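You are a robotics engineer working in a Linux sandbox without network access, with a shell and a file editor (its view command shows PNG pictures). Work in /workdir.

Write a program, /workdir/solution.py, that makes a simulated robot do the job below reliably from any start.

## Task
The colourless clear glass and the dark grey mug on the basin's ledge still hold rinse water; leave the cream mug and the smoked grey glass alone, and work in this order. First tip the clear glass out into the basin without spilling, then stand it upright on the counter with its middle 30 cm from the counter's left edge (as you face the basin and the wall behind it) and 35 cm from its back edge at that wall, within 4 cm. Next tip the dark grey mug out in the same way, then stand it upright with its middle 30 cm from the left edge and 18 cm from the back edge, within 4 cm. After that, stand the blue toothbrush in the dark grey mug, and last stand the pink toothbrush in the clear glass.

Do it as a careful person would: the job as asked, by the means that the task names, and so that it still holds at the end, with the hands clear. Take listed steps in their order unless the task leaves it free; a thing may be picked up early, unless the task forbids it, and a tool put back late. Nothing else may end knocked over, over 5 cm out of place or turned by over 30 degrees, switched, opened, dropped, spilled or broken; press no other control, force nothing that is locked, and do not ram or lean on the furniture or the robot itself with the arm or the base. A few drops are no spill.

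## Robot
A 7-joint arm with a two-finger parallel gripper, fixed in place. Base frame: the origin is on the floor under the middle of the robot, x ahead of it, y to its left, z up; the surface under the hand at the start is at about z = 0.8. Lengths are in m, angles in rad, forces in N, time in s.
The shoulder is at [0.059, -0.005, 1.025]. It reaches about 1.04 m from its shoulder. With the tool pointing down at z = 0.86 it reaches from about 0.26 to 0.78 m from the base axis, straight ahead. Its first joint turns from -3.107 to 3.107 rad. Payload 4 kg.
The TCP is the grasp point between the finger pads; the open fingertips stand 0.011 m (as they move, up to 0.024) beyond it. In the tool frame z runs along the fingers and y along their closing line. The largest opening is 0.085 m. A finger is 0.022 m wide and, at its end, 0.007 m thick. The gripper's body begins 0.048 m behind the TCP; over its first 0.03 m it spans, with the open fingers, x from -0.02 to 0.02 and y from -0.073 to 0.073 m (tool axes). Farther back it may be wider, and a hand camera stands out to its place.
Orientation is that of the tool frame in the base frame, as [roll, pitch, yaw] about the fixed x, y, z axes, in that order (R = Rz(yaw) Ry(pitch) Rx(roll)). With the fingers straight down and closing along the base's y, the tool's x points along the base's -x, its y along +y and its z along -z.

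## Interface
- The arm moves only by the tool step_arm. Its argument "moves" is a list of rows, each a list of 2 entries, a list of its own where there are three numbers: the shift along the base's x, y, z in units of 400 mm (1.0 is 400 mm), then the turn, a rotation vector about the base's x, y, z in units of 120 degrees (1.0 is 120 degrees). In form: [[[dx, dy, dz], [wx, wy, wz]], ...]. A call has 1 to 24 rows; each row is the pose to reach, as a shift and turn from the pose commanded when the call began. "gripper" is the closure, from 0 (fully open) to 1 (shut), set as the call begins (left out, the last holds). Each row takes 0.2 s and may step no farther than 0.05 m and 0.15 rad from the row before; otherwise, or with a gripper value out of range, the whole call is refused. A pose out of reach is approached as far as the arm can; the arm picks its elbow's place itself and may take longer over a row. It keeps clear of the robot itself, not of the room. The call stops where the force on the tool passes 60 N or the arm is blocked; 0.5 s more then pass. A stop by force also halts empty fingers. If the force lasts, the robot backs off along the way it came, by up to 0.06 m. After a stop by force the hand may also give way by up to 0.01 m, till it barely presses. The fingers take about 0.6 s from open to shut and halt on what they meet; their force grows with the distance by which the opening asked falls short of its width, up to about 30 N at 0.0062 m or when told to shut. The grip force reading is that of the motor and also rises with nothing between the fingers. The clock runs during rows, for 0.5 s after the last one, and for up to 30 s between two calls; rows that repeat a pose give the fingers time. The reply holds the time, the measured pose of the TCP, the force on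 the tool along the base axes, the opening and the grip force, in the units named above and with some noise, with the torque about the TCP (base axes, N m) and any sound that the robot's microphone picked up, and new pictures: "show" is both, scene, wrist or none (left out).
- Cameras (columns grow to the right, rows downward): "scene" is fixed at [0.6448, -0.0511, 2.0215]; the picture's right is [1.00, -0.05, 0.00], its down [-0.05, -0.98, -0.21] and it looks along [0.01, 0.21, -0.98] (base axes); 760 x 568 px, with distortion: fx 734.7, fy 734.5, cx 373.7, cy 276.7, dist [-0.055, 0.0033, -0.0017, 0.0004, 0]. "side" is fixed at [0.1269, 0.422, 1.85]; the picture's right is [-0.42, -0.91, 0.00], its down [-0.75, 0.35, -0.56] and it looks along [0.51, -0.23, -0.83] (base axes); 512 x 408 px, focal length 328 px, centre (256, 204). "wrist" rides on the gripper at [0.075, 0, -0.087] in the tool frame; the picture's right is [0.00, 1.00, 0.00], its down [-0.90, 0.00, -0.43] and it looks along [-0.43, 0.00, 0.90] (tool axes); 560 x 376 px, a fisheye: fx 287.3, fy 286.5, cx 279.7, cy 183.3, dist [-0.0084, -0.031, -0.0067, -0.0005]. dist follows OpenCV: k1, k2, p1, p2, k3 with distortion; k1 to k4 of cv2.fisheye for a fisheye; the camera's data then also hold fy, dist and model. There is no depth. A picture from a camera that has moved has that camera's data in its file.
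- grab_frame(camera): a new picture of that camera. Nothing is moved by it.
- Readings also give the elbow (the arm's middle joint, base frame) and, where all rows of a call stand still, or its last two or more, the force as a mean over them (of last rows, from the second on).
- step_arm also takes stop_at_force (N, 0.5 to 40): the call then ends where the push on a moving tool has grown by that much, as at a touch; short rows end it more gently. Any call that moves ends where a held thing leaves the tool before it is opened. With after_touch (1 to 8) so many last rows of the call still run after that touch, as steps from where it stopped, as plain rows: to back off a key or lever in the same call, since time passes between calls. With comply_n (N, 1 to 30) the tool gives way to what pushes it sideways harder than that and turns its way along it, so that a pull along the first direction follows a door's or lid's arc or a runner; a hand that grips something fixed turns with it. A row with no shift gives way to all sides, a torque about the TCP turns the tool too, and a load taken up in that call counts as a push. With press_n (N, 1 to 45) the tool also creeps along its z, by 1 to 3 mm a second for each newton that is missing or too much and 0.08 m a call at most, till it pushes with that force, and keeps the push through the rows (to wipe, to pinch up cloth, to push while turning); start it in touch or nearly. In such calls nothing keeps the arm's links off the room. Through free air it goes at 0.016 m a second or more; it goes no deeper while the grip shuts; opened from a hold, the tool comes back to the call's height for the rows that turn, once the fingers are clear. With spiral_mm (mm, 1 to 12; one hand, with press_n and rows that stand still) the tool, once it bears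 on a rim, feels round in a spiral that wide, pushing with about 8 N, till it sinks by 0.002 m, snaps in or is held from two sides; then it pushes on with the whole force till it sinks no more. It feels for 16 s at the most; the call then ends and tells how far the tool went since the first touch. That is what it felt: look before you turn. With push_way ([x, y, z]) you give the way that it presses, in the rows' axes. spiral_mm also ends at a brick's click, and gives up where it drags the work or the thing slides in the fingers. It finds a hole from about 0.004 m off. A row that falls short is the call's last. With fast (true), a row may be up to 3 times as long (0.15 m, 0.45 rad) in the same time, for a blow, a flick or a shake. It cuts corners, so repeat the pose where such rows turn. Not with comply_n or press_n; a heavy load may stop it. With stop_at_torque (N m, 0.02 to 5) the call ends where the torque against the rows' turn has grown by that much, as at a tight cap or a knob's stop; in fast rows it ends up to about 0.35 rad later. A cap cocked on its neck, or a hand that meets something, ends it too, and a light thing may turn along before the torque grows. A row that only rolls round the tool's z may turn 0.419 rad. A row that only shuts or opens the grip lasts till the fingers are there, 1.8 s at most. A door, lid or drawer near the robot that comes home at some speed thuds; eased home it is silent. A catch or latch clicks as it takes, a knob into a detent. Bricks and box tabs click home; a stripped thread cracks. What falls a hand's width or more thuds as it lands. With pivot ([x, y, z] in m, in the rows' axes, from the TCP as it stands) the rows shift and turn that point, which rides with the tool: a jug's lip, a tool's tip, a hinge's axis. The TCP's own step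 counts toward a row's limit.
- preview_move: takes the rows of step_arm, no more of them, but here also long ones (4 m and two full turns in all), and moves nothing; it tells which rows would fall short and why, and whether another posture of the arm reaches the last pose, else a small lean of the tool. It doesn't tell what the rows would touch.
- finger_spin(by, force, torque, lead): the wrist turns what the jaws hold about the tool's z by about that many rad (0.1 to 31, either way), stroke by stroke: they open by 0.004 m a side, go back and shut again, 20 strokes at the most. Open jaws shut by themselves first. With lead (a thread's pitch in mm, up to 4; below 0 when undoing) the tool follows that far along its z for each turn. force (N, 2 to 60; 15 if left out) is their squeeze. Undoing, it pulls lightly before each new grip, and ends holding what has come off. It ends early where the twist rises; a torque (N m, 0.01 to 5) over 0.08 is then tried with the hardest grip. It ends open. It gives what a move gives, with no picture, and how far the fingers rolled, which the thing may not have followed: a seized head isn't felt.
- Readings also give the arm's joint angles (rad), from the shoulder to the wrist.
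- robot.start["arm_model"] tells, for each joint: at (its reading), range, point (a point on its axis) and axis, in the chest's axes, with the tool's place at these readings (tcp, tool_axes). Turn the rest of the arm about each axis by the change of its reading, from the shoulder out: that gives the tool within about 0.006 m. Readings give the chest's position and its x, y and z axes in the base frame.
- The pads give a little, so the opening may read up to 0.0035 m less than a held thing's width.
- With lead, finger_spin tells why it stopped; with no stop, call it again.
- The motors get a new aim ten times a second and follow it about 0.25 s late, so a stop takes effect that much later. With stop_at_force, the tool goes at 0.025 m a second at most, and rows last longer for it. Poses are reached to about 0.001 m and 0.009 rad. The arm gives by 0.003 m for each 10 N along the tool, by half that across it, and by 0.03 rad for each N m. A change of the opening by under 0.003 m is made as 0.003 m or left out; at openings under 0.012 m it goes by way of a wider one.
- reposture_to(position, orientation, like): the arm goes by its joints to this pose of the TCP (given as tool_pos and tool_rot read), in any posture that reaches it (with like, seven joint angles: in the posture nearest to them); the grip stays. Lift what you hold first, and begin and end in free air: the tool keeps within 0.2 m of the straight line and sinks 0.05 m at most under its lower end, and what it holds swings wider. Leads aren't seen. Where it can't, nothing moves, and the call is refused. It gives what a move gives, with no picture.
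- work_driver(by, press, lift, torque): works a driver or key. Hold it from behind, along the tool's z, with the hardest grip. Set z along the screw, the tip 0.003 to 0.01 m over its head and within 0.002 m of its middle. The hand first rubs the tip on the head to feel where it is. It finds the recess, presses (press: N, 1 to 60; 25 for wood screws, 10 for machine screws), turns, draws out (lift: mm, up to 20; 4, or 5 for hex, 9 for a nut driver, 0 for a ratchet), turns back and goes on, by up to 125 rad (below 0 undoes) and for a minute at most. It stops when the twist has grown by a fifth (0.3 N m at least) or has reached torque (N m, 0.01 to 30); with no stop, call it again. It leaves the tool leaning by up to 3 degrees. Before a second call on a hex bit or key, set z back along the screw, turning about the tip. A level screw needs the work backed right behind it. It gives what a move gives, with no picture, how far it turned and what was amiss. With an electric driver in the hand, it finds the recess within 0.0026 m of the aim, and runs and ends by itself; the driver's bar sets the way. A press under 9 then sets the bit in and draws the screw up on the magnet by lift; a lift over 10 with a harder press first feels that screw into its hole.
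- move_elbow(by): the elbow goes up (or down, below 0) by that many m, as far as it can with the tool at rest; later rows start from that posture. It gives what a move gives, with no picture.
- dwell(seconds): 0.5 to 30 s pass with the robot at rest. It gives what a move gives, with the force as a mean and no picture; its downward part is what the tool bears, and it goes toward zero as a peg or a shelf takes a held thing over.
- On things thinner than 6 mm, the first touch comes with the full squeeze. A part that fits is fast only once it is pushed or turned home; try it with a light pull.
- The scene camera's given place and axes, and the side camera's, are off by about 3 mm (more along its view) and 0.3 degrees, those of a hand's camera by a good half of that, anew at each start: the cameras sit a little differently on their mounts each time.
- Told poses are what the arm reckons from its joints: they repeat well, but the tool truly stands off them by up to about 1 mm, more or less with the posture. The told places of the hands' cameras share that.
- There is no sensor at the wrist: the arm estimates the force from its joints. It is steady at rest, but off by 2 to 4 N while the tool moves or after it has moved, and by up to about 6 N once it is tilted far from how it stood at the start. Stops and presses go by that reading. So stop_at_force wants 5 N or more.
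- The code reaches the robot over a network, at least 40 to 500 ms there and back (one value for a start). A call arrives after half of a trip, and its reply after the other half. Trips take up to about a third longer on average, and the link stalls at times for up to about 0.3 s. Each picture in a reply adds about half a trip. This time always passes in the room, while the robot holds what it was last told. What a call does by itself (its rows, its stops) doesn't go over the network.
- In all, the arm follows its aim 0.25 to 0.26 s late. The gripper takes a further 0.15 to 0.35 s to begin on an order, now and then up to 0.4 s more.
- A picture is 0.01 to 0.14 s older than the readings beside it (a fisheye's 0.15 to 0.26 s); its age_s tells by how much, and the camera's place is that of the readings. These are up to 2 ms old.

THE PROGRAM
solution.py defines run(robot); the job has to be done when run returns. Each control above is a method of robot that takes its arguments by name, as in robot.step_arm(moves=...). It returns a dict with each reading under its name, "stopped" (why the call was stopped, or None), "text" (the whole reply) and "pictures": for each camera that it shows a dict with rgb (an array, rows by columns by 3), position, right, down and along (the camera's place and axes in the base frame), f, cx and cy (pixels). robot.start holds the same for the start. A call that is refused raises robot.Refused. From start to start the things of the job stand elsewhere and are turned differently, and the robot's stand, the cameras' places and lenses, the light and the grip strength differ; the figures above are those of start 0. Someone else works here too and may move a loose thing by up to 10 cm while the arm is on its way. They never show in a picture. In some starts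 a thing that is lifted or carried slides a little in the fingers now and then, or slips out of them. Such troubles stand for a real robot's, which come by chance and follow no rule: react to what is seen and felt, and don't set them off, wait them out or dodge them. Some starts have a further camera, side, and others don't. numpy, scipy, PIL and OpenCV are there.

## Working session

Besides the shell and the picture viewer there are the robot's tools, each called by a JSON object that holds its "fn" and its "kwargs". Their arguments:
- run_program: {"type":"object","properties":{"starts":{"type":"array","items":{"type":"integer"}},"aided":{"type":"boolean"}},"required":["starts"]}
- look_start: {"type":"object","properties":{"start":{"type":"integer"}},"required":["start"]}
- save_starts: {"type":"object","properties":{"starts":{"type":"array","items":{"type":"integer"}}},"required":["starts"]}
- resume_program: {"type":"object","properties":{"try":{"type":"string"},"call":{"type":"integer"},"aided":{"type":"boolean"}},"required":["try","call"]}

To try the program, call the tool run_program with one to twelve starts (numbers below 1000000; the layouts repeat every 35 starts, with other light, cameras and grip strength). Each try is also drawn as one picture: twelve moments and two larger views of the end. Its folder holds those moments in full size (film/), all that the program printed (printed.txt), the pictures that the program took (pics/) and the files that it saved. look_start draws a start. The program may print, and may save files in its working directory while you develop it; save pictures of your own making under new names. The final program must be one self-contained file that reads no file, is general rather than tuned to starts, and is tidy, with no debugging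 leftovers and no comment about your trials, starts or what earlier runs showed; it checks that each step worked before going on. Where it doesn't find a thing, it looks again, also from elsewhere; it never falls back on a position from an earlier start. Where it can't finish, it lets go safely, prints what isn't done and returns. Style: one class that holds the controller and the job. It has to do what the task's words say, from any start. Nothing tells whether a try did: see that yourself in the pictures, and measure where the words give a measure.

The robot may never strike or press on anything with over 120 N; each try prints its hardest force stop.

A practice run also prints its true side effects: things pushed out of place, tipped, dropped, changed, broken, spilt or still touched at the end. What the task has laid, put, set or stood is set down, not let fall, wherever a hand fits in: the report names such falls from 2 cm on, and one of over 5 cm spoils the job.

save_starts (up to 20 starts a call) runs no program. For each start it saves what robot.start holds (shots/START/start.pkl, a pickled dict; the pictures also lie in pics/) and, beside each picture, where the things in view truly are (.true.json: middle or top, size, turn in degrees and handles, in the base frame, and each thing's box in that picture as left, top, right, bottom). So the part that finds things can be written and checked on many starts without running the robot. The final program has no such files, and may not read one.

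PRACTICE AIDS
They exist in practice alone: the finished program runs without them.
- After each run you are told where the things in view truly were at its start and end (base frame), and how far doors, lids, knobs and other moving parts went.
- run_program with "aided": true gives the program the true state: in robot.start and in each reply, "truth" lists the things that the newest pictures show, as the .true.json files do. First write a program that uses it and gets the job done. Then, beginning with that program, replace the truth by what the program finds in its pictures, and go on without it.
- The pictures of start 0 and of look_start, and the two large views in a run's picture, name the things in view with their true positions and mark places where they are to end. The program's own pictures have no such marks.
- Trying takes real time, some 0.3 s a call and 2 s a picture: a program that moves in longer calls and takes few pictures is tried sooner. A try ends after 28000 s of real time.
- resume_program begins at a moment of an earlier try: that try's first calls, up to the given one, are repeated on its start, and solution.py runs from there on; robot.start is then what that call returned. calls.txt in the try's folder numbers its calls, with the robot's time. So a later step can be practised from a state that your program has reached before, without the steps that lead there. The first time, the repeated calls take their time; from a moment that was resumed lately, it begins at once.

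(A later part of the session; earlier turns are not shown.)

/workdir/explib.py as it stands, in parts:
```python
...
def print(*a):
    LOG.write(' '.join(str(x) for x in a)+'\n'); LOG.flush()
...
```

```bash
cd /workdir; grep -n "" runs/016_start21/log.txt | sed -n '108,330p' | grep -v "pic wrist" | cut -c1-215
```

```text
108:   HANDLE -33 -28.0
109:115 find_brush/look_at/swing t246 [-0.46  -0.393  0.988] F [-2 -1 -1] w85.3 q [ 0.5  0.2  0.1  2.  -0.2  0.3  0.2] ez1.43 
110:116 find_brush/look_at/swing t248 [-0.572 -0.473  1.013] F [-2  0 -1] w85.3 q [ 0.4  0.   0.1  2.  -0.   0.7  0.1] ez1.45 
112:119 find_brush/look_at/glide t253 [-0.615 -0.383  1.013] F [-3  0 -2] w85.3 q [ 0.6  0.  -0.1  2.   0.1  0.7 -0.3] ez1.44 
114:   BRUSH blue 2 [-0.513 -0.39   0.804] [0.96 0.27 0.  ] err [ 1.  1. -4.] dir [ 0.01 -0.01 -0.11] tilt 0 [0.98, 0.55]
115:122 take_brush/grip t257 [-0.615 -0.383  1.013] F [-3  0 -2] w28.1 q [ 0.6  0.  -0.1  2.   0.1  0.7 -0.3] ez1.44 
116:123 take_brush/swing t260 [-0.482 -0.381  0.975] F [-2  0 -2] w28.1 q [ 0.5  0.6 -0.   1.3  0.   1.3 -0.2] ez1.38 
117:124 take_brush/glide t262 [-0.482 -0.381  0.886] F [-1 -1 -1] w28.1 q [ 0.5  0.6 -0.   1.5  0.   1.  -0.2] ez1.36 
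119:127 take_brush/glide t265 [-0.482 -0.381  0.855] F [-1 -1  1] w28.1 q [ 0.5  0.7 -0.   1.5  0.   0.9 -0.2] ez1.35 
120:128 take_brush/glide t268 [-0.482 -0.382  0.825] F [-1 -1 -1] w28.1 q [ 0.5  0.7 -0.   1.5  0.   0.9 -0.2] ez1.34 
121:129 take_brush/grip t269 [-0.482 -0.381  0.826] F [-1 -1  1] w9.9 q [ 0.5  0.7 -0.   1.5  0.   0.9 -0.2] ez1.34 
122:130 put_brush_in/shift/glide t272 [-0.482 -0.381  0.88 ] F [-2 -2  0] w9.9 q [ 0.5  0.7 -0.   1.5  0.   1.  -0.2] ez1.36 
123:131 put_brush_in/swing t273 [-0.577 -0.301  0.88 ] F [-2  0  0] w9.9 q [ 0.7  0.6  0.   1.6  0.   0.9 -0.3] ez1.38 
124:132 put_brush_in/swing t275 [-0.471 -0.289  0.954] F [-1 -2 -2] w9.9 q [ 0.7  0.5  0.1  1.6  0.1  0.7 -0.4] ez1.40 
125:133 put_brush_in/swing t277 [-0.389 -0.286  1.011] F [-3 -1 -2] w9.9 q [ 0.7  0.4  0.2  1.6  0.2  0.4 -0.4] ez1.40 
126:134 put_brush_in/swing t279 [-0.327 -0.284  1.027] F [-2 -1 -4] w9.9 q [ 0.7  0.5  0.3  1.7  0.2  0.1 -0.4] ez1.39 
128:   HELD [-58.   1.  23.] [-0.05 -0.   -0.31]
129:   CUP mug put_brush_in 1 [-0.178 -0.3    0.8  ] err 1 | fits 0.99@1 0.61@7 0.40@31 
130:137 put_brush_in/glide t284 [-0.146 -0.287  1.047] F [-3  1 -4] w9.9 q [ 0.5  0.8  0.1  1.2  0.3 -0.  -0.3] ez1.32 
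132:   HELD [-61.   0. -20.] [-0.02  0.    0.18]
133:   MOVED? 0.26@94 0.20@102 0.20@98
134:140 put_brush_in/glide t288 [-0.146 -0.286  1.023] F [-3 -1 -4] w9.9 q [ 0.5  0.8  0.1  1.3  0.3 -0.1 -0.4] ez1.31 
135:141 put_brush_in/glide t292 [-0.16  -0.293  0.938] F [-3  0 -1] w9.9 q [ 0.5  0.9  0.2  1.4  0.2 -0.3 -0.3] ez1.28 
137:   HELD [-35.   1. -65.] [-0.27 -0.    0.69]
138:   MOVED? 0.26@119 0.22@56 0.22@47
139:144 put_brush_in/grip t296 [-0.161 -0.293  0.937] F [-4  0 -3] w27.6 q [ 0.5  0.9  0.2  1.4  0.2 -0.3 -0.3] ez1.28 
140:145 put_brush_in/shift/glide t299 [-0.237 -0.323  1.035] F [-4 -2 -4] w27.6 q [ 0.6  0.6  0.2  1.7  0.2 -0.3 -0.3] ez1.37 
141:146 find_brush/look_at/swing t302 [-0.23  -0.371  1.046] F [-2 -1 -2] w27.6 q [ 0.4  0.6  0.1  1.4  0.1  0.2 -0.1] ez1.38 
142:147 find_brush/look_at/swing t304 [-0.27  -0.389  1.076] F [-1  1 -2] w27.6 q [ 0.3  0.5 -0.   1.2 -0.   0.7  0.1] ez1.38 
144:150 find_brush/look_at/glide t308 [-0.306 -0.297  1.075] F [-4  0 -3] w27.6 q [ 0.5  0.6  0.1  1.2  0.1  0.7 -0.2] ez1.38 
146:   BRUSH blue 2 NONE []
147:153 find_brush/look_at/swing t313 [-0.329 -0.293  1.037] F [-2  0  0] w27.6 q [ 0.7  0.6  0.1  1.2  0.4  0.9 -0.8] ez1.37 
148:154 find_brush/look_at/swing t316 [-0.333 -0.283  1.048] F [-4 -1 -2] w27.6 q [ 0.8  0.7  0.   1.2  0.8  1.  -1.5] ez1.35 
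150:157 find_brush/look_at/glide t320 [-0.3   -0.188  1.048] F [-4  0  0] w27.6 q [ 0.9  1.   0.   0.6  0.8  1.3 -1.3] ez1.26 
152:   BRUSH blue 2 NONE [0.0, 0.0]
153:160 find_brush/look_at/swing t326 [-0.306 -0.326  1.028] F [-2  1 -1] w27.6 q [ 0.5  0.8  0.   0.9  0.2  1.2 -0.3] ez1.33 
154:161 find_brush/look_at/swing t330 [-0.329 -0.41   1.028] F [-3  0 -2] w27.6 q [ 0.2  0.6 -0.   1.1 -0.3  1.1  0.6] ez1.36 
155:162 find_brush/look_at/swing t334 [-0.315 -0.501  1.047] F [-4 -2 -4] w27.6 q [-0.2  0.6  0.   1.3 -0.9  1.1  1.6] ez1.37 
157:165 find_brush/look_at/glide t338 [-0.404 -0.454  1.048] F [-3 -1 -2] w27.6 q [-0.1  0.4 -0.1  1.7 -1.   0.9  1.7] ez1.41 
159:   BRUSH blue 2 [-0.253 -0.329  0.862] [0.67 0.4  0.62] err [ 2.  2. -3.] dir [ 0.07  0.04 -0.08] tilt 40 [0.56, 1.19]
160:168 take_brush/grip t342 [-0.403 -0.455  1.048] F [-3 -1 -2] w27.6 q [-0.1  0.4 -0.1  1.7 -1.   0.9  1.7] ez1.41 
161:169 take_brush/swing t345 [-0.363 -0.427  1.001] F [-4 -1 -3] w27.6 q [ 0.   0.5 -0.1  1.6 -0.5  0.7  1. ] ez1.40 
162:170 take_brush/swing t348 [-0.296 -0.354  1.017] F [-2 -2 -2] w27.6 q [ 0.2  0.6 -0.2  1.4 -0.1  0.5  0.2] ez1.38 
163:171 take_brush/glide t350 [-0.28  -0.345  0.934] F [-2 -1 -2] w27.6 q [ 0.2  0.7 -0.2  1.5 -0.1  0.3  0.3] ez1.35 
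165:174 take_brush/glide t354 [-0.265 -0.335  0.911] F [-3  0 -2] w27.6 q [ 0.2  0.8 -0.2  1.4 -0.   0.3  0.2] ez1.33 
166:175 take_brush/glide t356 [-0.257 -0.333  0.91 ] F [-2 -1 -1] w28.1 q [ 0.3  0.8 -0.2  1.4 -0.   0.3  0.2] ez1.33 ['stopped in row 5: the force on the tool changed by as much as was asked; the commanded pos']
167:176 rise/shift/glide t358 [-0.284 -0.349  1.011] F [-2  0 -2] w27.6 q [ 0.2  0.6 -0.2  1.4 -0.   0.5  0.2] ez1.38 
168:177 find_brush/look_at/swing t360 [-0.368 -0.427  1.038] F [-3  0 -2] w27.6 q [ 0.3  0.3 -0.   1.7 -0.1  0.5  0.1] ez1.42 
170:180 find_brush/look_at/glide t364 [-0.404 -0.334  1.038] F [-5 -1 -2] w27.6 q [ 0.6  0.3  0.1  1.7  0.1  0.5 -0.2] ez1.42 
172:   BRUSH blue 2 [-0.274 -0.338  0.854] [0.69 0.45 0.56] err [ 2.  2. -3.] dir [ 0.06  0.   -0.07] tilt 33 [0.0, 1.2]
173:183 take_brush/grip t367 [-0.404 -0.334  1.038] F [-5 -1 -2] w27.6 q [ 0.6  0.3  0.1  1.7  0.1  0.5 -0.2] ez1.42 
174:184 take_brush/swing t370 [-0.301 -0.356  1.019] F [-3 -3 -3] w27.6 q [ 0.2  0.6 -0.2  1.3 -0.   0.6  0.2] ez1.38 
175:185 take_brush/glide t372 [-0.288 -0.346  0.935] F [-3 -1 -2] w27.6 q [ 0.2  0.7 -0.2  1.4 -0.   0.4  0.2] ez1.35 
177:188 take_brush/glide t375 [-0.273 -0.337  0.911] F [-2 -2 -1] w27.6 q [ 0.2  0.8 -0.2  1.4 -0.   0.4  0.2] ez1.33 
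178:189 take_brush/glide t378 [-0.263 -0.331  0.899] F [-4 -1 -2] w27.6 q [ 0.2  0.8 -0.2  1.3 -0.   0.4  0.2] ez1.32 ['stopped in row 7: the force on the tool changed by as much as was asked; the commanded pos']
179:190 rise/shift/glide t380 [-0.287 -0.347  1.013] F [-1  0 -2] w27.6 q [ 0.2  0.6 -0.2  1.3 -0.   0.6  0.2] ez1.37 
180:191 find_brush/look_at/swing t382 [-0.389 -0.436  1.03 ] F [-3  1 -1] w27.6 q [ 0.3  0.3 -0.   1.8 -0.1  0.4  0.1] ez1.43 
182:194 find_brush/look_at/glide t386 [-0.425 -0.343  1.03 ] F [-3  0 -2] w27.6 q [ 0.7  0.3  0.1  1.8  0.1  0.4 -0.3] ez1.43 
184:   BRUSH blue 2 [-0.275 -0.335  0.85 ] [0.69 0.48 0.54] err [ 3.  2. -5.] dir [ 0.05  0.01 -0.07] tilt 33 [0.47, 1.2]
185:197 take_brush/grip t389 [-0.425 -0.343  1.03 ] F [-3  0 -2] w27.6 q [ 0.7  0.3  0.1  1.8  0.1  0.4 -0.3] ez1.43 
186:198 take_brush/swing t392 [-0.346 -0.338  1.028] F [-2 -1 -1] w27.6 q [ 0.5  0.5  0.   1.3  0.   0.8 -0. ] ez1.39 
187:199 take_brush/swing t394 [-0.291 -0.347  1.02 ] F [-2  1 -1] w27.6 q [ 0.3  0.8 -0.   0.9 -0.1  1.2  0.3] ez1.33 
188:200 take_brush/glide t396 [-0.283 -0.341  0.932] F [ 0 -1 -1] w27.6 q [ 0.3  0.8 -0.   1.  -0.1  0.9  0.3] ez1.31 
190:203 take_brush/glide t399 [-0.273 -0.334  0.904] F [-2 -1 -2] w27.6 q [ 0.4  0.9 -0.   1.  -0.1  0.9  0.3] ez1.29 
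191:204 take_brush/glide t402 [-0.266 -0.329  0.875] F [-3 -2 -1] w27.6 q [ 0.4  0.9 -0.   1.  -0.1  0.8  0.3] ez1.28 
192:205 take_brush/grip t403 [-0.266 -0.329  0.875] F [-2 -2 -1] w10.9 q [ 0.4  0.9 -0.   1.  -0.1  0.8  0.3] ez1.28 
193:206 put_brush_in/shift/glide t406 [-0.199 -0.281  0.929] F [-2 -1  0] w10.9 q [ 0.4  1.3  0.   0.  -0.1  1.5  0.2] ez1.14 ['out of reach, approached as far as the arm can: row 10 (row 10: joint 4 at its end (1 i
194:207 shift/glide/arrived t408 [-0.199 -0.281  0.929] F [-3 -1  0] w10.9 q [ 0.4  1.3  0.   0.  -0.1  1.5  0.2] ez1.14 
195:208 shift/glide/arrived t410 [-0.198 -0.281  0.929] F [-3 -1  0] w10.9 q [ 0.4  1.3  0.   0.  -0.1  1.5  0.2] ez1.14 
196:209 shift/glide/arrived t412 [-0.198 -0.281  0.929] F [-3 -1  0] w10.9 q [ 0.4  1.3  0.   0.  -0.1  1.5  0.2] ez1.14 
197:210 put_brush_back/shift/glide t413 [-0.199 -0.282  0.939] F [-3 -1 -2] w10.9 q [ 0.4  1.3  0.   0.  -0.1  1.5  0.2] ez1.15 ['out of reach, approached as far as the arm can: row 1 (row 1: joint 4 at its end (1 i
198:211 shift/glide/arrived t415 [-0.199 -0.282  0.94 ] F [-2 -1 -2] w10.9 q [ 0.4  1.3  0.   0.  -0.1  1.5  0.2] ez1.15 
199:212 shift/glide/arrived t417 [-0.199 -0.282  0.94 ] F [-2 -1 -2] w10.9 q [ 0.4  1.3  0.   0.  -0.1  1.5  0.2] ez1.15 
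200:213 shift/glide/arrived t419 [-0.199 -0.282  0.94 ] F [-2 -1 -2] w10.9 q [ 0.4  1.3  0.   0.  -0.1  1.5  0.2] ez1.15 
201:214 let_go/put_brush_back/swing t422 [-0.286 -0.282  0.971] F [-3  0 -2] w10.9 q [ 0.5  1.   0.   0.6 -0.1  1.3  0.1] ez1.27 
202:215 let_go/put_brush_back/swing t424 [-0.424 -0.318  0.931] F [-1  1  0] w10.9 q [ 0.5  0.7  0.   1.2 -0.   1.2  0. ] ez1.34 
203:216 let_go/put_brush_back/swing t427 [-0.607 -0.4    0.86 ] F [-3 -1  0] w10.9 q [ 0.6  0.6  0.   1.7 -0.   1.  -0. ] ez1.38 
204:217 lay_brush_down/touch_down/glide t430 [-0.607 -0.4    0.826] F [-1 -1  4] w10.9 q [ 0.6  0.6  0.   1.8 -0.   0.9 -0. ] ez1.36 
205:218 put_brush_back/lay_brush_down/grip t432 [-0.607 -0.4    0.826] F [0 0 0] w28.1 q [ 0.6  0.6  0.   1.8 -0.   0.9 -0. ] ez1.36 
206:219 rise/shift/glide t435 [-0.598 -0.395  1.01 ] F [-1  0 -1] w28.1 q [ 0.6  0.4  0.   1.4 -0.   1.5 -0.1] ez1.41 
207:220 find_cup/look_at/swing t438 [-0.49  -0.38   0.996] F [-2  0 -2] w28.1 q [ 0.5  0.4 -0.   1.6  0.   0.9 -0. ] ez1.42 
208:221 find_cup/look_at/swing t441 [-0.398 -0.384  0.991] F [-3 -1 -4] w28.1 q [ 0.4  0.4 -0.   1.8 -0.   0.4  0. ] ez1.42 
209:222 find_cup/look_at/swing t443 [-0.34  -0.405  0.969] F [-4 -1 -4] w28.1 q [ 0.3  0.5 -0.1  2.   0.  -0.2  0. ] ez1.40 
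211:225 find_cup/look_at/glide t447 [-0.369 -0.332  0.971] F [-2 -1 -3] w28.1 q [ 0.7  0.5  0.2  2.  -0.2 -0.2  0.1] ez1.40 
213:   CUP mug find_cup 2 [-0.174 -0.292  0.8  ] err 1 | fits 1.00@1 0.43@8 0.35@24 
214:   HANDLE -42 -45.0
215:228 find_brush/look_at/swing t453 [-0.497 -0.389  0.996] F [-3 -1 -4] w28.1 q [ 0.5  0.2  0.1  2.  -0.1  0.4  0.1] ez1.44 
216:229 find_brush/look_at/swing t456 [-0.654 -0.483  1.028] F [-3 -1 -1] w28.1 q [ 0.5 -0.1  0.1  2.  -0.   1.   0.1] ez1.44 
218:232 find_brush/look_at/glide t460 [-0.703 -0.396  1.029] F [-1 -2  0] w28.1 q [ 0.6 -0.1 -0.2  2.   0.1  1.  -0.3] ez1.44 
220:   BRUSH blue 2 [-0.627 -0.41   0.804] [0.87 0.49 0.  ] err [ 0.  2. -4.] dir [-0.    0.02 -0.11] tilt 0 [0.99, 0.0]
221:235 take_brush/grip t463 [-0.703 -0.396  1.029] F [-1 -2  0] w28.1 q [ 0.6 -0.1 -0.2  2.   0.1  1.  -0.3] ez1.44 
222:236 take_brush/swing t466 [-0.578 -0.383  0.974] F [-1  0  0] w28.1 q [ 0.6  0.5  0.   1.4 -0.   1.4 -0.1] ez1.39 
223:237 take_brush/glide t468 [-0.584 -0.386  0.885] F [-1 -1  1] w28.1 q [ 0.6  0.6  0.   1.6 -0.   1.2 -0. ] ez1.37 
225:240 take_brush/glide t471 [-0.589 -0.39   0.855] F [-3  1  2] w28.1 q [ 0.6  0.6  0.   1.7 -0.   1.1 -0. ] ez1.36 
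226:241 take_brush/glide t474 [-0.594 -0.391  0.826] F [-2 -1  0] w28.1 q [ 0.6  0.7  0.   1.7 -0.   1.  -0.1] ez1.35 
227:242 take_brush/grip t476 [-0.594 -0.391  0.828] F [-1 -2  4] w6.8 q [ 0.6  0.7  0.   1.7 -0.   1.  -0.1] ez1.35 
228:243 put_brush_in/shift/glide t477 [-0.591 -0.389  0.85 ] F [-1 -1  0] w0.0 q [ 0.6  0.6  0.   1.7 -0.   1.  -0.1] ez1.36 ['stopped in row 3: the held thing left the tool; the commanded pose is now the measured o
229:244 rise/shift/glide t479 [-0.583 -0.384  1.013] F [0 0 1] w0.0 q [ 0.6  0.5 -0.   1.4 -0.   1.5 -0.1] ez1.40 
230:245 find_brush/look_at/swing t482 [-0.618 -0.461  1.018] F [-1  0 -2] w0.0 q [ 0.4  0.   0.   2.  -0.   0.9  0.1] ez1.45 
232:248 find_brush/look_at/glide t486 [-0.667 -0.375  1.018] F [-2  1 -1] w0.0 q [ 0.6  0.  -0.2  1.9  0.1  1.  -0.3] ez1.44 
234:   BRUSH blue 2 [-0.625 -0.411  0.804] [0.88 0.47 0.  ] err [ 1.  1. -4.] dir [ 0.02 -0.02 -0.1 ] tilt 0 [0.85, 0.0]
235:251 take_brush/grip t490 [-0.667 -0.375  1.018] F [-2  1 -1] w28.1 q [ 0.6  0.  -0.2  1.9  0.1  0.9 -0.3] ez1.44 
236:252 take_brush/swing t492 [-0.577 -0.385  0.974] F [-2 -1  2] w28.1 q [ 0.6  0.5 -0.   1.4 -0.   1.4 -0.1] ez1.39 
237:253 take_brush/glide t494 [-0.583 -0.388  0.885] F [0 0 1] w28.1 q [ 0.5  0.6 -0.   1.6 -0.   1.2 -0.1] ez1.37 
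239:256 take_brush/glide t498 [-0.588 -0.391  0.855] F [-1 -2  0] w28.1 q [ 0.6  0.6 -0.   1.6  0.   1.1 -0.1] ez1.36 
240:257 take_brush/glide t501 [-0.593 -0.394  0.827] F [0 0 1] w28.1 q [ 0.5  0.7 -0.   1.7 -0.   1.  -0.1] ez1.36 
241:258 take_brush/grip t502 [-0.593 -0.394  0.827] F [0 0 1] w8.1 q [ 0.5  0.7 -0.   1.7 -0.   1.  -0.1] ez1.36 
242:259 put_brush_in/shift/glide t504 [-0.587 -0.391  0.881] F [-2  0 -2] w8.1 q [ 0.5  0.6 -0.   1.6 -0.   1.1 -0.1] ez1.37 
243:260 put_brush_in/swing t506 [-0.577 -0.291  0.88 ] F [-2  0  0] w7.5 q [ 0.7  0.6  0.   1.6  0.   1.  -0.4] ez1.37 
244:261 put_brush_in/swing t508 [-0.481 -0.269  0.964] F [-3 -1 -1] w7.5 q [ 0.7  0.5  0.   1.5  0.   0.8 -0.3] ez1.39 
245:262 put_brush_in/swing t510 [-0.399 -0.266  1.021] F [-3 -1 -1] w7.5 q [ 0.7  0.5  0.1  1.4  0.   0.7 -0.2] ez1.40 
246:263 put_brush_in/swing t512 [-0.321 -0.274  1.031] F [-3 -2 -2] w7.5 q [ 0.6  0.6  0.1  1.4  0.1  0.6 -0.2] ez1.38 
248:   HELD [-3.  1. -2.] [-0.04  0.01 -0.14]
249:   CUP mug put_brush_in 1 [-0.174 -0.29   0.8  ] err 1 | fits 0.87@1 0.35@18 0.34@110 
250:266 put_brush_in/glide t517 [-0.141 -0.278  1.05 ] F [-3 -1 -3] w7.5 q [ 0.4  0.9  0.   0.9  0.   0.4 -0. ] ez1.30 
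252:   HELD [-2.  0. -3.] [-0.04 -0.01 -0.14]
253:   MOVED? 0.32@89 0.28@133 0.27@115
254:269 put_brush_in/glide t521 [-0.139 -0.278  1.028] F [-3  0 -4] w7.5 q [ 0.4  0.9  0.   1.   0.   0.4 -0.1] ez1.30 
255:270 put_brush_in/glide t526 [-0.155 -0.282  0.941] F [-3 -1 -3] w7.5 q [ 0.4  0.9  0.1  1.2  0.   0.1 -0.1] ez1.28 
257:   HELD [-2.  1. -2.] [-0.04  0.03 -0.13]
258:   MOVED? 0.30@102 0.29@93 0.24@118
259:273 put_brush_in/grip t530 [-0.155 -0.282  0.942] F [-3 -1 -3] w28.3 q [ 0.4  0.9  0.   1.2  0.   0.1 -0.1] ez1.28 
260:274 put_brush_in/shift/glide t533 [-0.222 -0.309  1.055] F [-3  0 -3] w28.3 q [ 0.5  0.6  0.1  1.3  0.   0.2 -0.1] ez1.36 
261:275 find_brush/look_at/swing t535 [-0.265 -0.38   1.074] F [-3  0 -2] w28.3 q [ 0.3  0.6 -0.   1.2 -0.1  0.7  0.1] ez1.38 
263:278 find_brush/look_at/glide t539 [-0.302 -0.287  1.074] F [-2 -1 -3] w28.3 q [ 0.6  0.6  0.1  1.2  0.   0.7 -0.1] ez1.38 
265:   BRUSH blue 2 [-0.149 -0.279  0.884] [0.56 0.18 0.81] err [1. 2. 2.] dir [ 0.02 -0.   -0.02] tilt 50 [0.29, 1.16]
266:281 find_brush/look_at/swing t544 [-0.468 -0.311  1.055] F [-1 -1 -1] w28.3 q [ 0.6  0.3 -0.   1.6  0.   0.7 -0.1] ez1.43 
267:282 find_brush/look_at/swing t546 [-0.641 -0.371  1.013] F [-3  0 -3] w28.3 q [ 0.6  0.  -0.1  2.  -0.   0.7  0. ] ez1.45 
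269:285 find_brush/look_at/glide t550 [-0.708 -0.295  1.012] F [-3  0 -2] w28.3 q [ 0.8  0.  -0.2  2.   0.2  0.8 -0.4] ez1.44 
271:   BRUSH pink 2 [-0.608 -0.274  0.804] [-1.    0.01  0.  ] err [ 0.  1. -4.] dir [-0.01  0.   -0.1 ] tilt 0 [0.45, 1.06]
272:288 take_brush/grip t553 [-0.707 -0.295  1.013] F [-3  0 -2] w28.3 q [ 0.8  0.  -0.2  2.   0.2  0.8 -0.4] ez1.45 
273:289 take_brush/swing t562 [-0.641 -0.274  0.975] F [-1 -1  0] w28.3 q [ 0.8  0.4 -0.   1.6  0.   1.2  2.3] ez1.41 
274:290 take_brush/glide t564 [-0.639 -0.273  0.885] F [-2  0  0] w28.3 q [ 0.8  0.5 -0.   1.7  0.   0.9  2.3] ez1.39 
276:293 take_brush/glide t568 [-0.64  -0.275  0.856] F [-1  0  0] w28.3 q [ 0.8  0.6 -0.   1.7  0.   0.8  2.3] ez1.38 
277:294 take_brush/glide t570 [-0.64  -0.274  0.825] F [-1  0 -1] w28.3 q [ 0.8  0.6 -0.   1.8  0.   0.7  2.3] ez1.36 
278:295 take_brush/grip t572 [-0.64  -0.274  0.825] F [-1  0 -1] w9.6 q [ 0.8  0.6 -0.   1.8  0.   0.7  2.3] ez1.37 
279:296 put_brush_in/shift/glide t574 [-0.641 -0.273  0.88 ] F [-1 -2  0] w9.6 q [ 0.8  0.5 -0.   1.7  0.   0.9  2.3] ez1.39 
280:297 put_brush_in/swing t582 [-0.577 -0.298  0.879] F [-2  0 -2] w9.6 q [ 0.7  0.6  0.   1.6 -0.   0.9 -0.2] ez1.38 
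281:298 put_brush_in/swing t585 [-0.529 -0.292  0.933] F [-2 -1 -2] w9.6 q [ 1.2  0.4  0.5  1.9  0.   0.4 -0.3] ez1.41 
282:299 put_brush_in/swing t588 [-0.516 -0.295  1.026] F [-2 -1 -3] w9.6 q [ 1.6  0.2  1.   2.2  0.1 -0.  -0.4] ez1.43 
284:   HELD [-1. -1. -4.] [-0.01 -0.02 -0.11]
285:   CUP glass put_brush_in 1 [-0.246 -0.257  0.8  ] err 4 | fits 0.51@4 0.39@24 0.27@58 rival 0.48
286:302 put_brush_back/shift/glide t591 [-0.516 -0.295  1.042] F [-3 -2 -3] w9.6 q [ 1.7  0.2  1.1  2.1  0.1  0.  -0.4] ez1.43 
287:303 let_go/put_brush_back/swing t594 [-0.539 -0.234  0.944] F [-2 -1 -1] w9.6 q [ 1.3  0.5  0.5  1.8  0.1  0.5 -0.2] ez1.40 
288:304 let_go/put_brush_back/swing t596 [-0.607 -0.2    0.86 ] F [-2  0  1] w9.6 q [ 0.9  0.7 -0.   1.4  0.   1.  -0.1] ez1.34 
289:305 lay_brush_down/touch_down/glide t600 [-0.607 -0.2    0.825] F [-1  0  1] w9.6 q [ 0.9  0.8 -0.   1.5  0.   0.9 -0.1] ez1.33 
290:306 put_brush_back/lay_brush_down/grip t601 [-0.607 -0.2    0.824] F [-2  0  0] w28.1 q [ 0.9  0.8 -0.   1.5  0.   0.9 -0.1] ez1.33 
291:307 rise/shift/glide t604 [-0.607 -0.201  1.012] F [-1 -2  0] w28.1 q [ 0.9  0.6 -0.   1.2  0.   1.4 -0.1] ez1.38 
292:308 find_cup/look_at/swing t606 [-0.506 -0.23   0.965] F [-2 -1 -1] w28.1 q [ 0.7  0.5 -0.   1.5  0.   0.8 -0.1] ez1.39 
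293:309 find_cup/look_at/swing t609 [-0.433 -0.291  0.951] F [-3 -1 -3] w28.1 q [ 0.6  0.5 -0.   1.8  0.   0.3  0. ] ez1.40 
294:310 find_cup/look_at/swing t612 [-0.4   -0.376  0.97 ] F [-4 -1 -3] w28.1 q [ 0.3  0.4 -0.1  2.1  0.  -0.3  0. ] ez1.41 
296:313 find_cup/look_at/glide t616 [-0.434 -0.304  0.971] F [-3 -1 -3] w28.1 q [ 0.8  0.4  0.2  2.1 -0.3 -0.3  0.1] ez1.41 
298:   CUP glass find_cup 2 [-0.244 -0.256  0.8  ] err 6 | fits 0.56@6 0.32@160 0.30@53 
299:316 settle_cup/take_cup/grip t620 [-0.434 -0.304  0.97 ] F [-3 -2 -4] w85.3 q [ 0.8  0.4  0.2  2.1 -0.3 -0.3  0.1] ez1.41 
300:317 settle_cup/take_cup/swing t623 [-0.356 -0.274  1.008] F [-4 -2 -5] w85.3 q [ 0.8  0.6  0.   1.9 -0.9 -0.7  0.5] ez1.37 
301:318 settle_cup/take_cup/glide t625 [-0.336 -0.271  0.97 ] F [-3 -1 -4] w85.3 q [ 0.8  0.7  0.   1.9 -0.9 -0.8  0.4] ez1.35 
303:   CUP glass take_cup 1 [-0.243 -0.26   0.8  ] err 5 | fits 0.55@4 0.51@5 0.37@78 
304:321 settle_cup/take_cup/glide t628 [-0.294 -0.269  0.929] F [-3 -1 -3] w85.3 q [ 0.7  0.8  0.   1.8 -0.8 -0.8  0.4] ez1.31 
306:   CUP glass take_cup 1 [-0.245 -0.259  0.8  ] err 3 | fits 0.52@3 0.32@45 0.30@102 
307:324 settle_cup/take_cup/glide t637 [-0.248 -0.259  0.838] F [-4 -1 -5] w85.3 q [ 0.7  1.1  0.   1.6 -0.7 -0.8  0.3] ez1.23 
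308:325 settle_cup/take_cup/grip t639 [-0.249 -0.259  0.839] F [-3 -1 -4] w68.1 q [ 0.7  1.1  0.   1.6 -0.7 -0.8  0.3] ez1.23 
309:326 lift_cup/carry/glide t642 [-0.249 -0.259  1.   ] F [-5 -2 -6] w68.9 q [ 0.7  0.8  0.1  1.6 -1.  -0.5  0.6] ez1.33 
311:   LOAD glass [23.7 72.2 -2.2] 0.49 lean 0 true centre [ 0. -0. -1.] tilt 1
312:329 settle_cup/stand_cup/swing t647 [-0.293 -0.294  1.014] F [-3 -1 -5] w68.9 q [ 0.6  0.6  0.1  1.8 -0.5 -0.6  0.3] ez1.37 
313:330 settle_cup/stand_cup/swing t649 [-0.373 -0.302  1.016] F [-3 -2 -5] w68.9 q [ 0.5  0.5 -0.   2.1 -0.1 -0.7  0.1] ez1.40 
314:331 stand_cup/carry/glide t650 [-0.373 -0.301  1.016] F [-4 -2 -6] w68.9 q [ 0.5  0.5 -0.   2.1 -0.1 -0.7  0.1] ez1.40 
315:332 stand_cup/carry/glide t653 [-0.373 -0.301  0.864] F [-3 -1 -7] w68.9 q [ 0.5  0.9 -0.   2.1 -0.1 -1.1  0. ] ez1.29 
316:333 stand_cup/touch_down/glide t656 [-0.373 -0.301  0.844] F [-4 -2 -4] w68.9 q [ 0.5  1.  -0.   2.1 -0.1 -1.1  0. ] ez1.27 ['stopped in row 10: the force on the tool changed by as much as was asked; the command
317:334 stand_cup/touch_down/glide t658 [-0.373 -0.302  0.844] F [-4 -2 -4] w68.9 q [ 0.5  1.  -0.   2.1 -0.1 -1.2  0. ] ez1.27 ['stopped in row 4: the force on the tool changed by as much as was asked; the commande
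319:   LOAD glass [23.9 68.6 -2.7] 0.42 lean 0 true centre [-0. -0. -1.] tilt 1
320:337 settle_cup/stand_cup/grip t662 [-0.373 -0.302  0.844] F [-4 -1 -5] w84.8 q [ 0.5  1.  -0.   2.1 -0.1 -1.1  0. ] ez1.27 
321:338 stand_cup/shift/glide t666 [-0.453 -0.343  0.974] F [-2 -2 -4] w84.8 q [ 0.5  0.5 -0.   2.4 -0.1 -1.   0. ] ez1.39 
322:339 find_cup/look_at/swing t669 [-0.443 -0.352  0.958] F [-2  0 -3] w84.8 q [ 0.5  0.4 -0.   2.2 -0.1 -0.4  0. ] ez1.41 
323:340 find_cup/look_at/swing t672 [-0.465 -0.394  0.981] F [-4 -1 -2] w84.8 q [ 0.4  0.3 -0.1  2.  -0.   0.2  0.1] ez1.43 
325:343 find_cup/look_at/glide t675 [-0.502 -0.322  0.981] F [-2 -1 -3] w84.8 q [ 0.8  0.3  0.2  2.   0.2  0.3 -0.3] ez1.43 
327:   CUP glass find_cup 2 [-0.37 -0.3   0.8 ] err 3 | fits 0.70@3 0.32@119 0.27@193 
328:346 find_brush/look_at/swing t681 [-0.652 -0.322  1.012] F [-2 -2 -2] w84.8 q [ 0.8  0.1 -0.   2.  -0.   0.7  0. ] ez1.45 
330:349 find_brush/look_at/glide t684 [-0.727 -0.254  1.012] F [-2  1 -4] w84.8 q [ 1.   0.1 -0.1  1.9  0.2  0.8 -0.4] ez1.44 
```

```bash
cd /workdir && cat pv.py; python3 pv.py runs/016_start21 136 139 143 265 268 272; grep -h HELD runs/01[2-6]_*/log.txt | sort | uniq -c | sort -k1,1nr | awk '{$1="";print}' | tr -s ' ' | awk '{print}' | python3 -c "
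import sys,re
for l in sys.stdin:
    v=[float(x) for x in re.findall(r'-?\d+\.?\d*',l)]
    if abs(v[0])>5 or abs(v[5]+.11)>.07 or abs(v[2]+4)>5: print(l.strip())
"
```

```text
# pv.py RUN n1 n2 ... : wrist pictures by log number -> v/a.png
import sys
from ds import *
d=sys.argv[1]; ns=[int(a) for a in sys.argv[2:]]
files=[f for f in sorted(glob.glob(d+'/pics/*.png')) if not f.split('/')[-1].startswith('000')]
M=metas(d); ims=[]
for n in ns:
    f=[f for m,f in zip(M,files) if m['n']==n][0]; im=cv2.imread(f); im=(255*(im/255.)**.7).astype(np.uint8); im=cv2.resize(im,(560,376)); cv2.putText(im,str(n),(5,25),0,.8,(0,255,255),2); ims.append(im)
c=2 if len(ims) in (2,4) else 3
while len(ims)%c: ims.append(ims[0]*0)
cv2.imwrite('v/a.png',np.vstack([np.hstack(ims[i:i+c]) for i in range(0,len(ims),c)]))
HELD [-35. 1. -65.] [-0.27 -0. 0.69]
HELD [-4. 8. 6.] [-0.02 0.15 0.02]
HELD [-58. 1. 23.] [-0.05 -0. -0.31]
HELD [-61. 0. -20.] [-0.02 0. 0.18]
```

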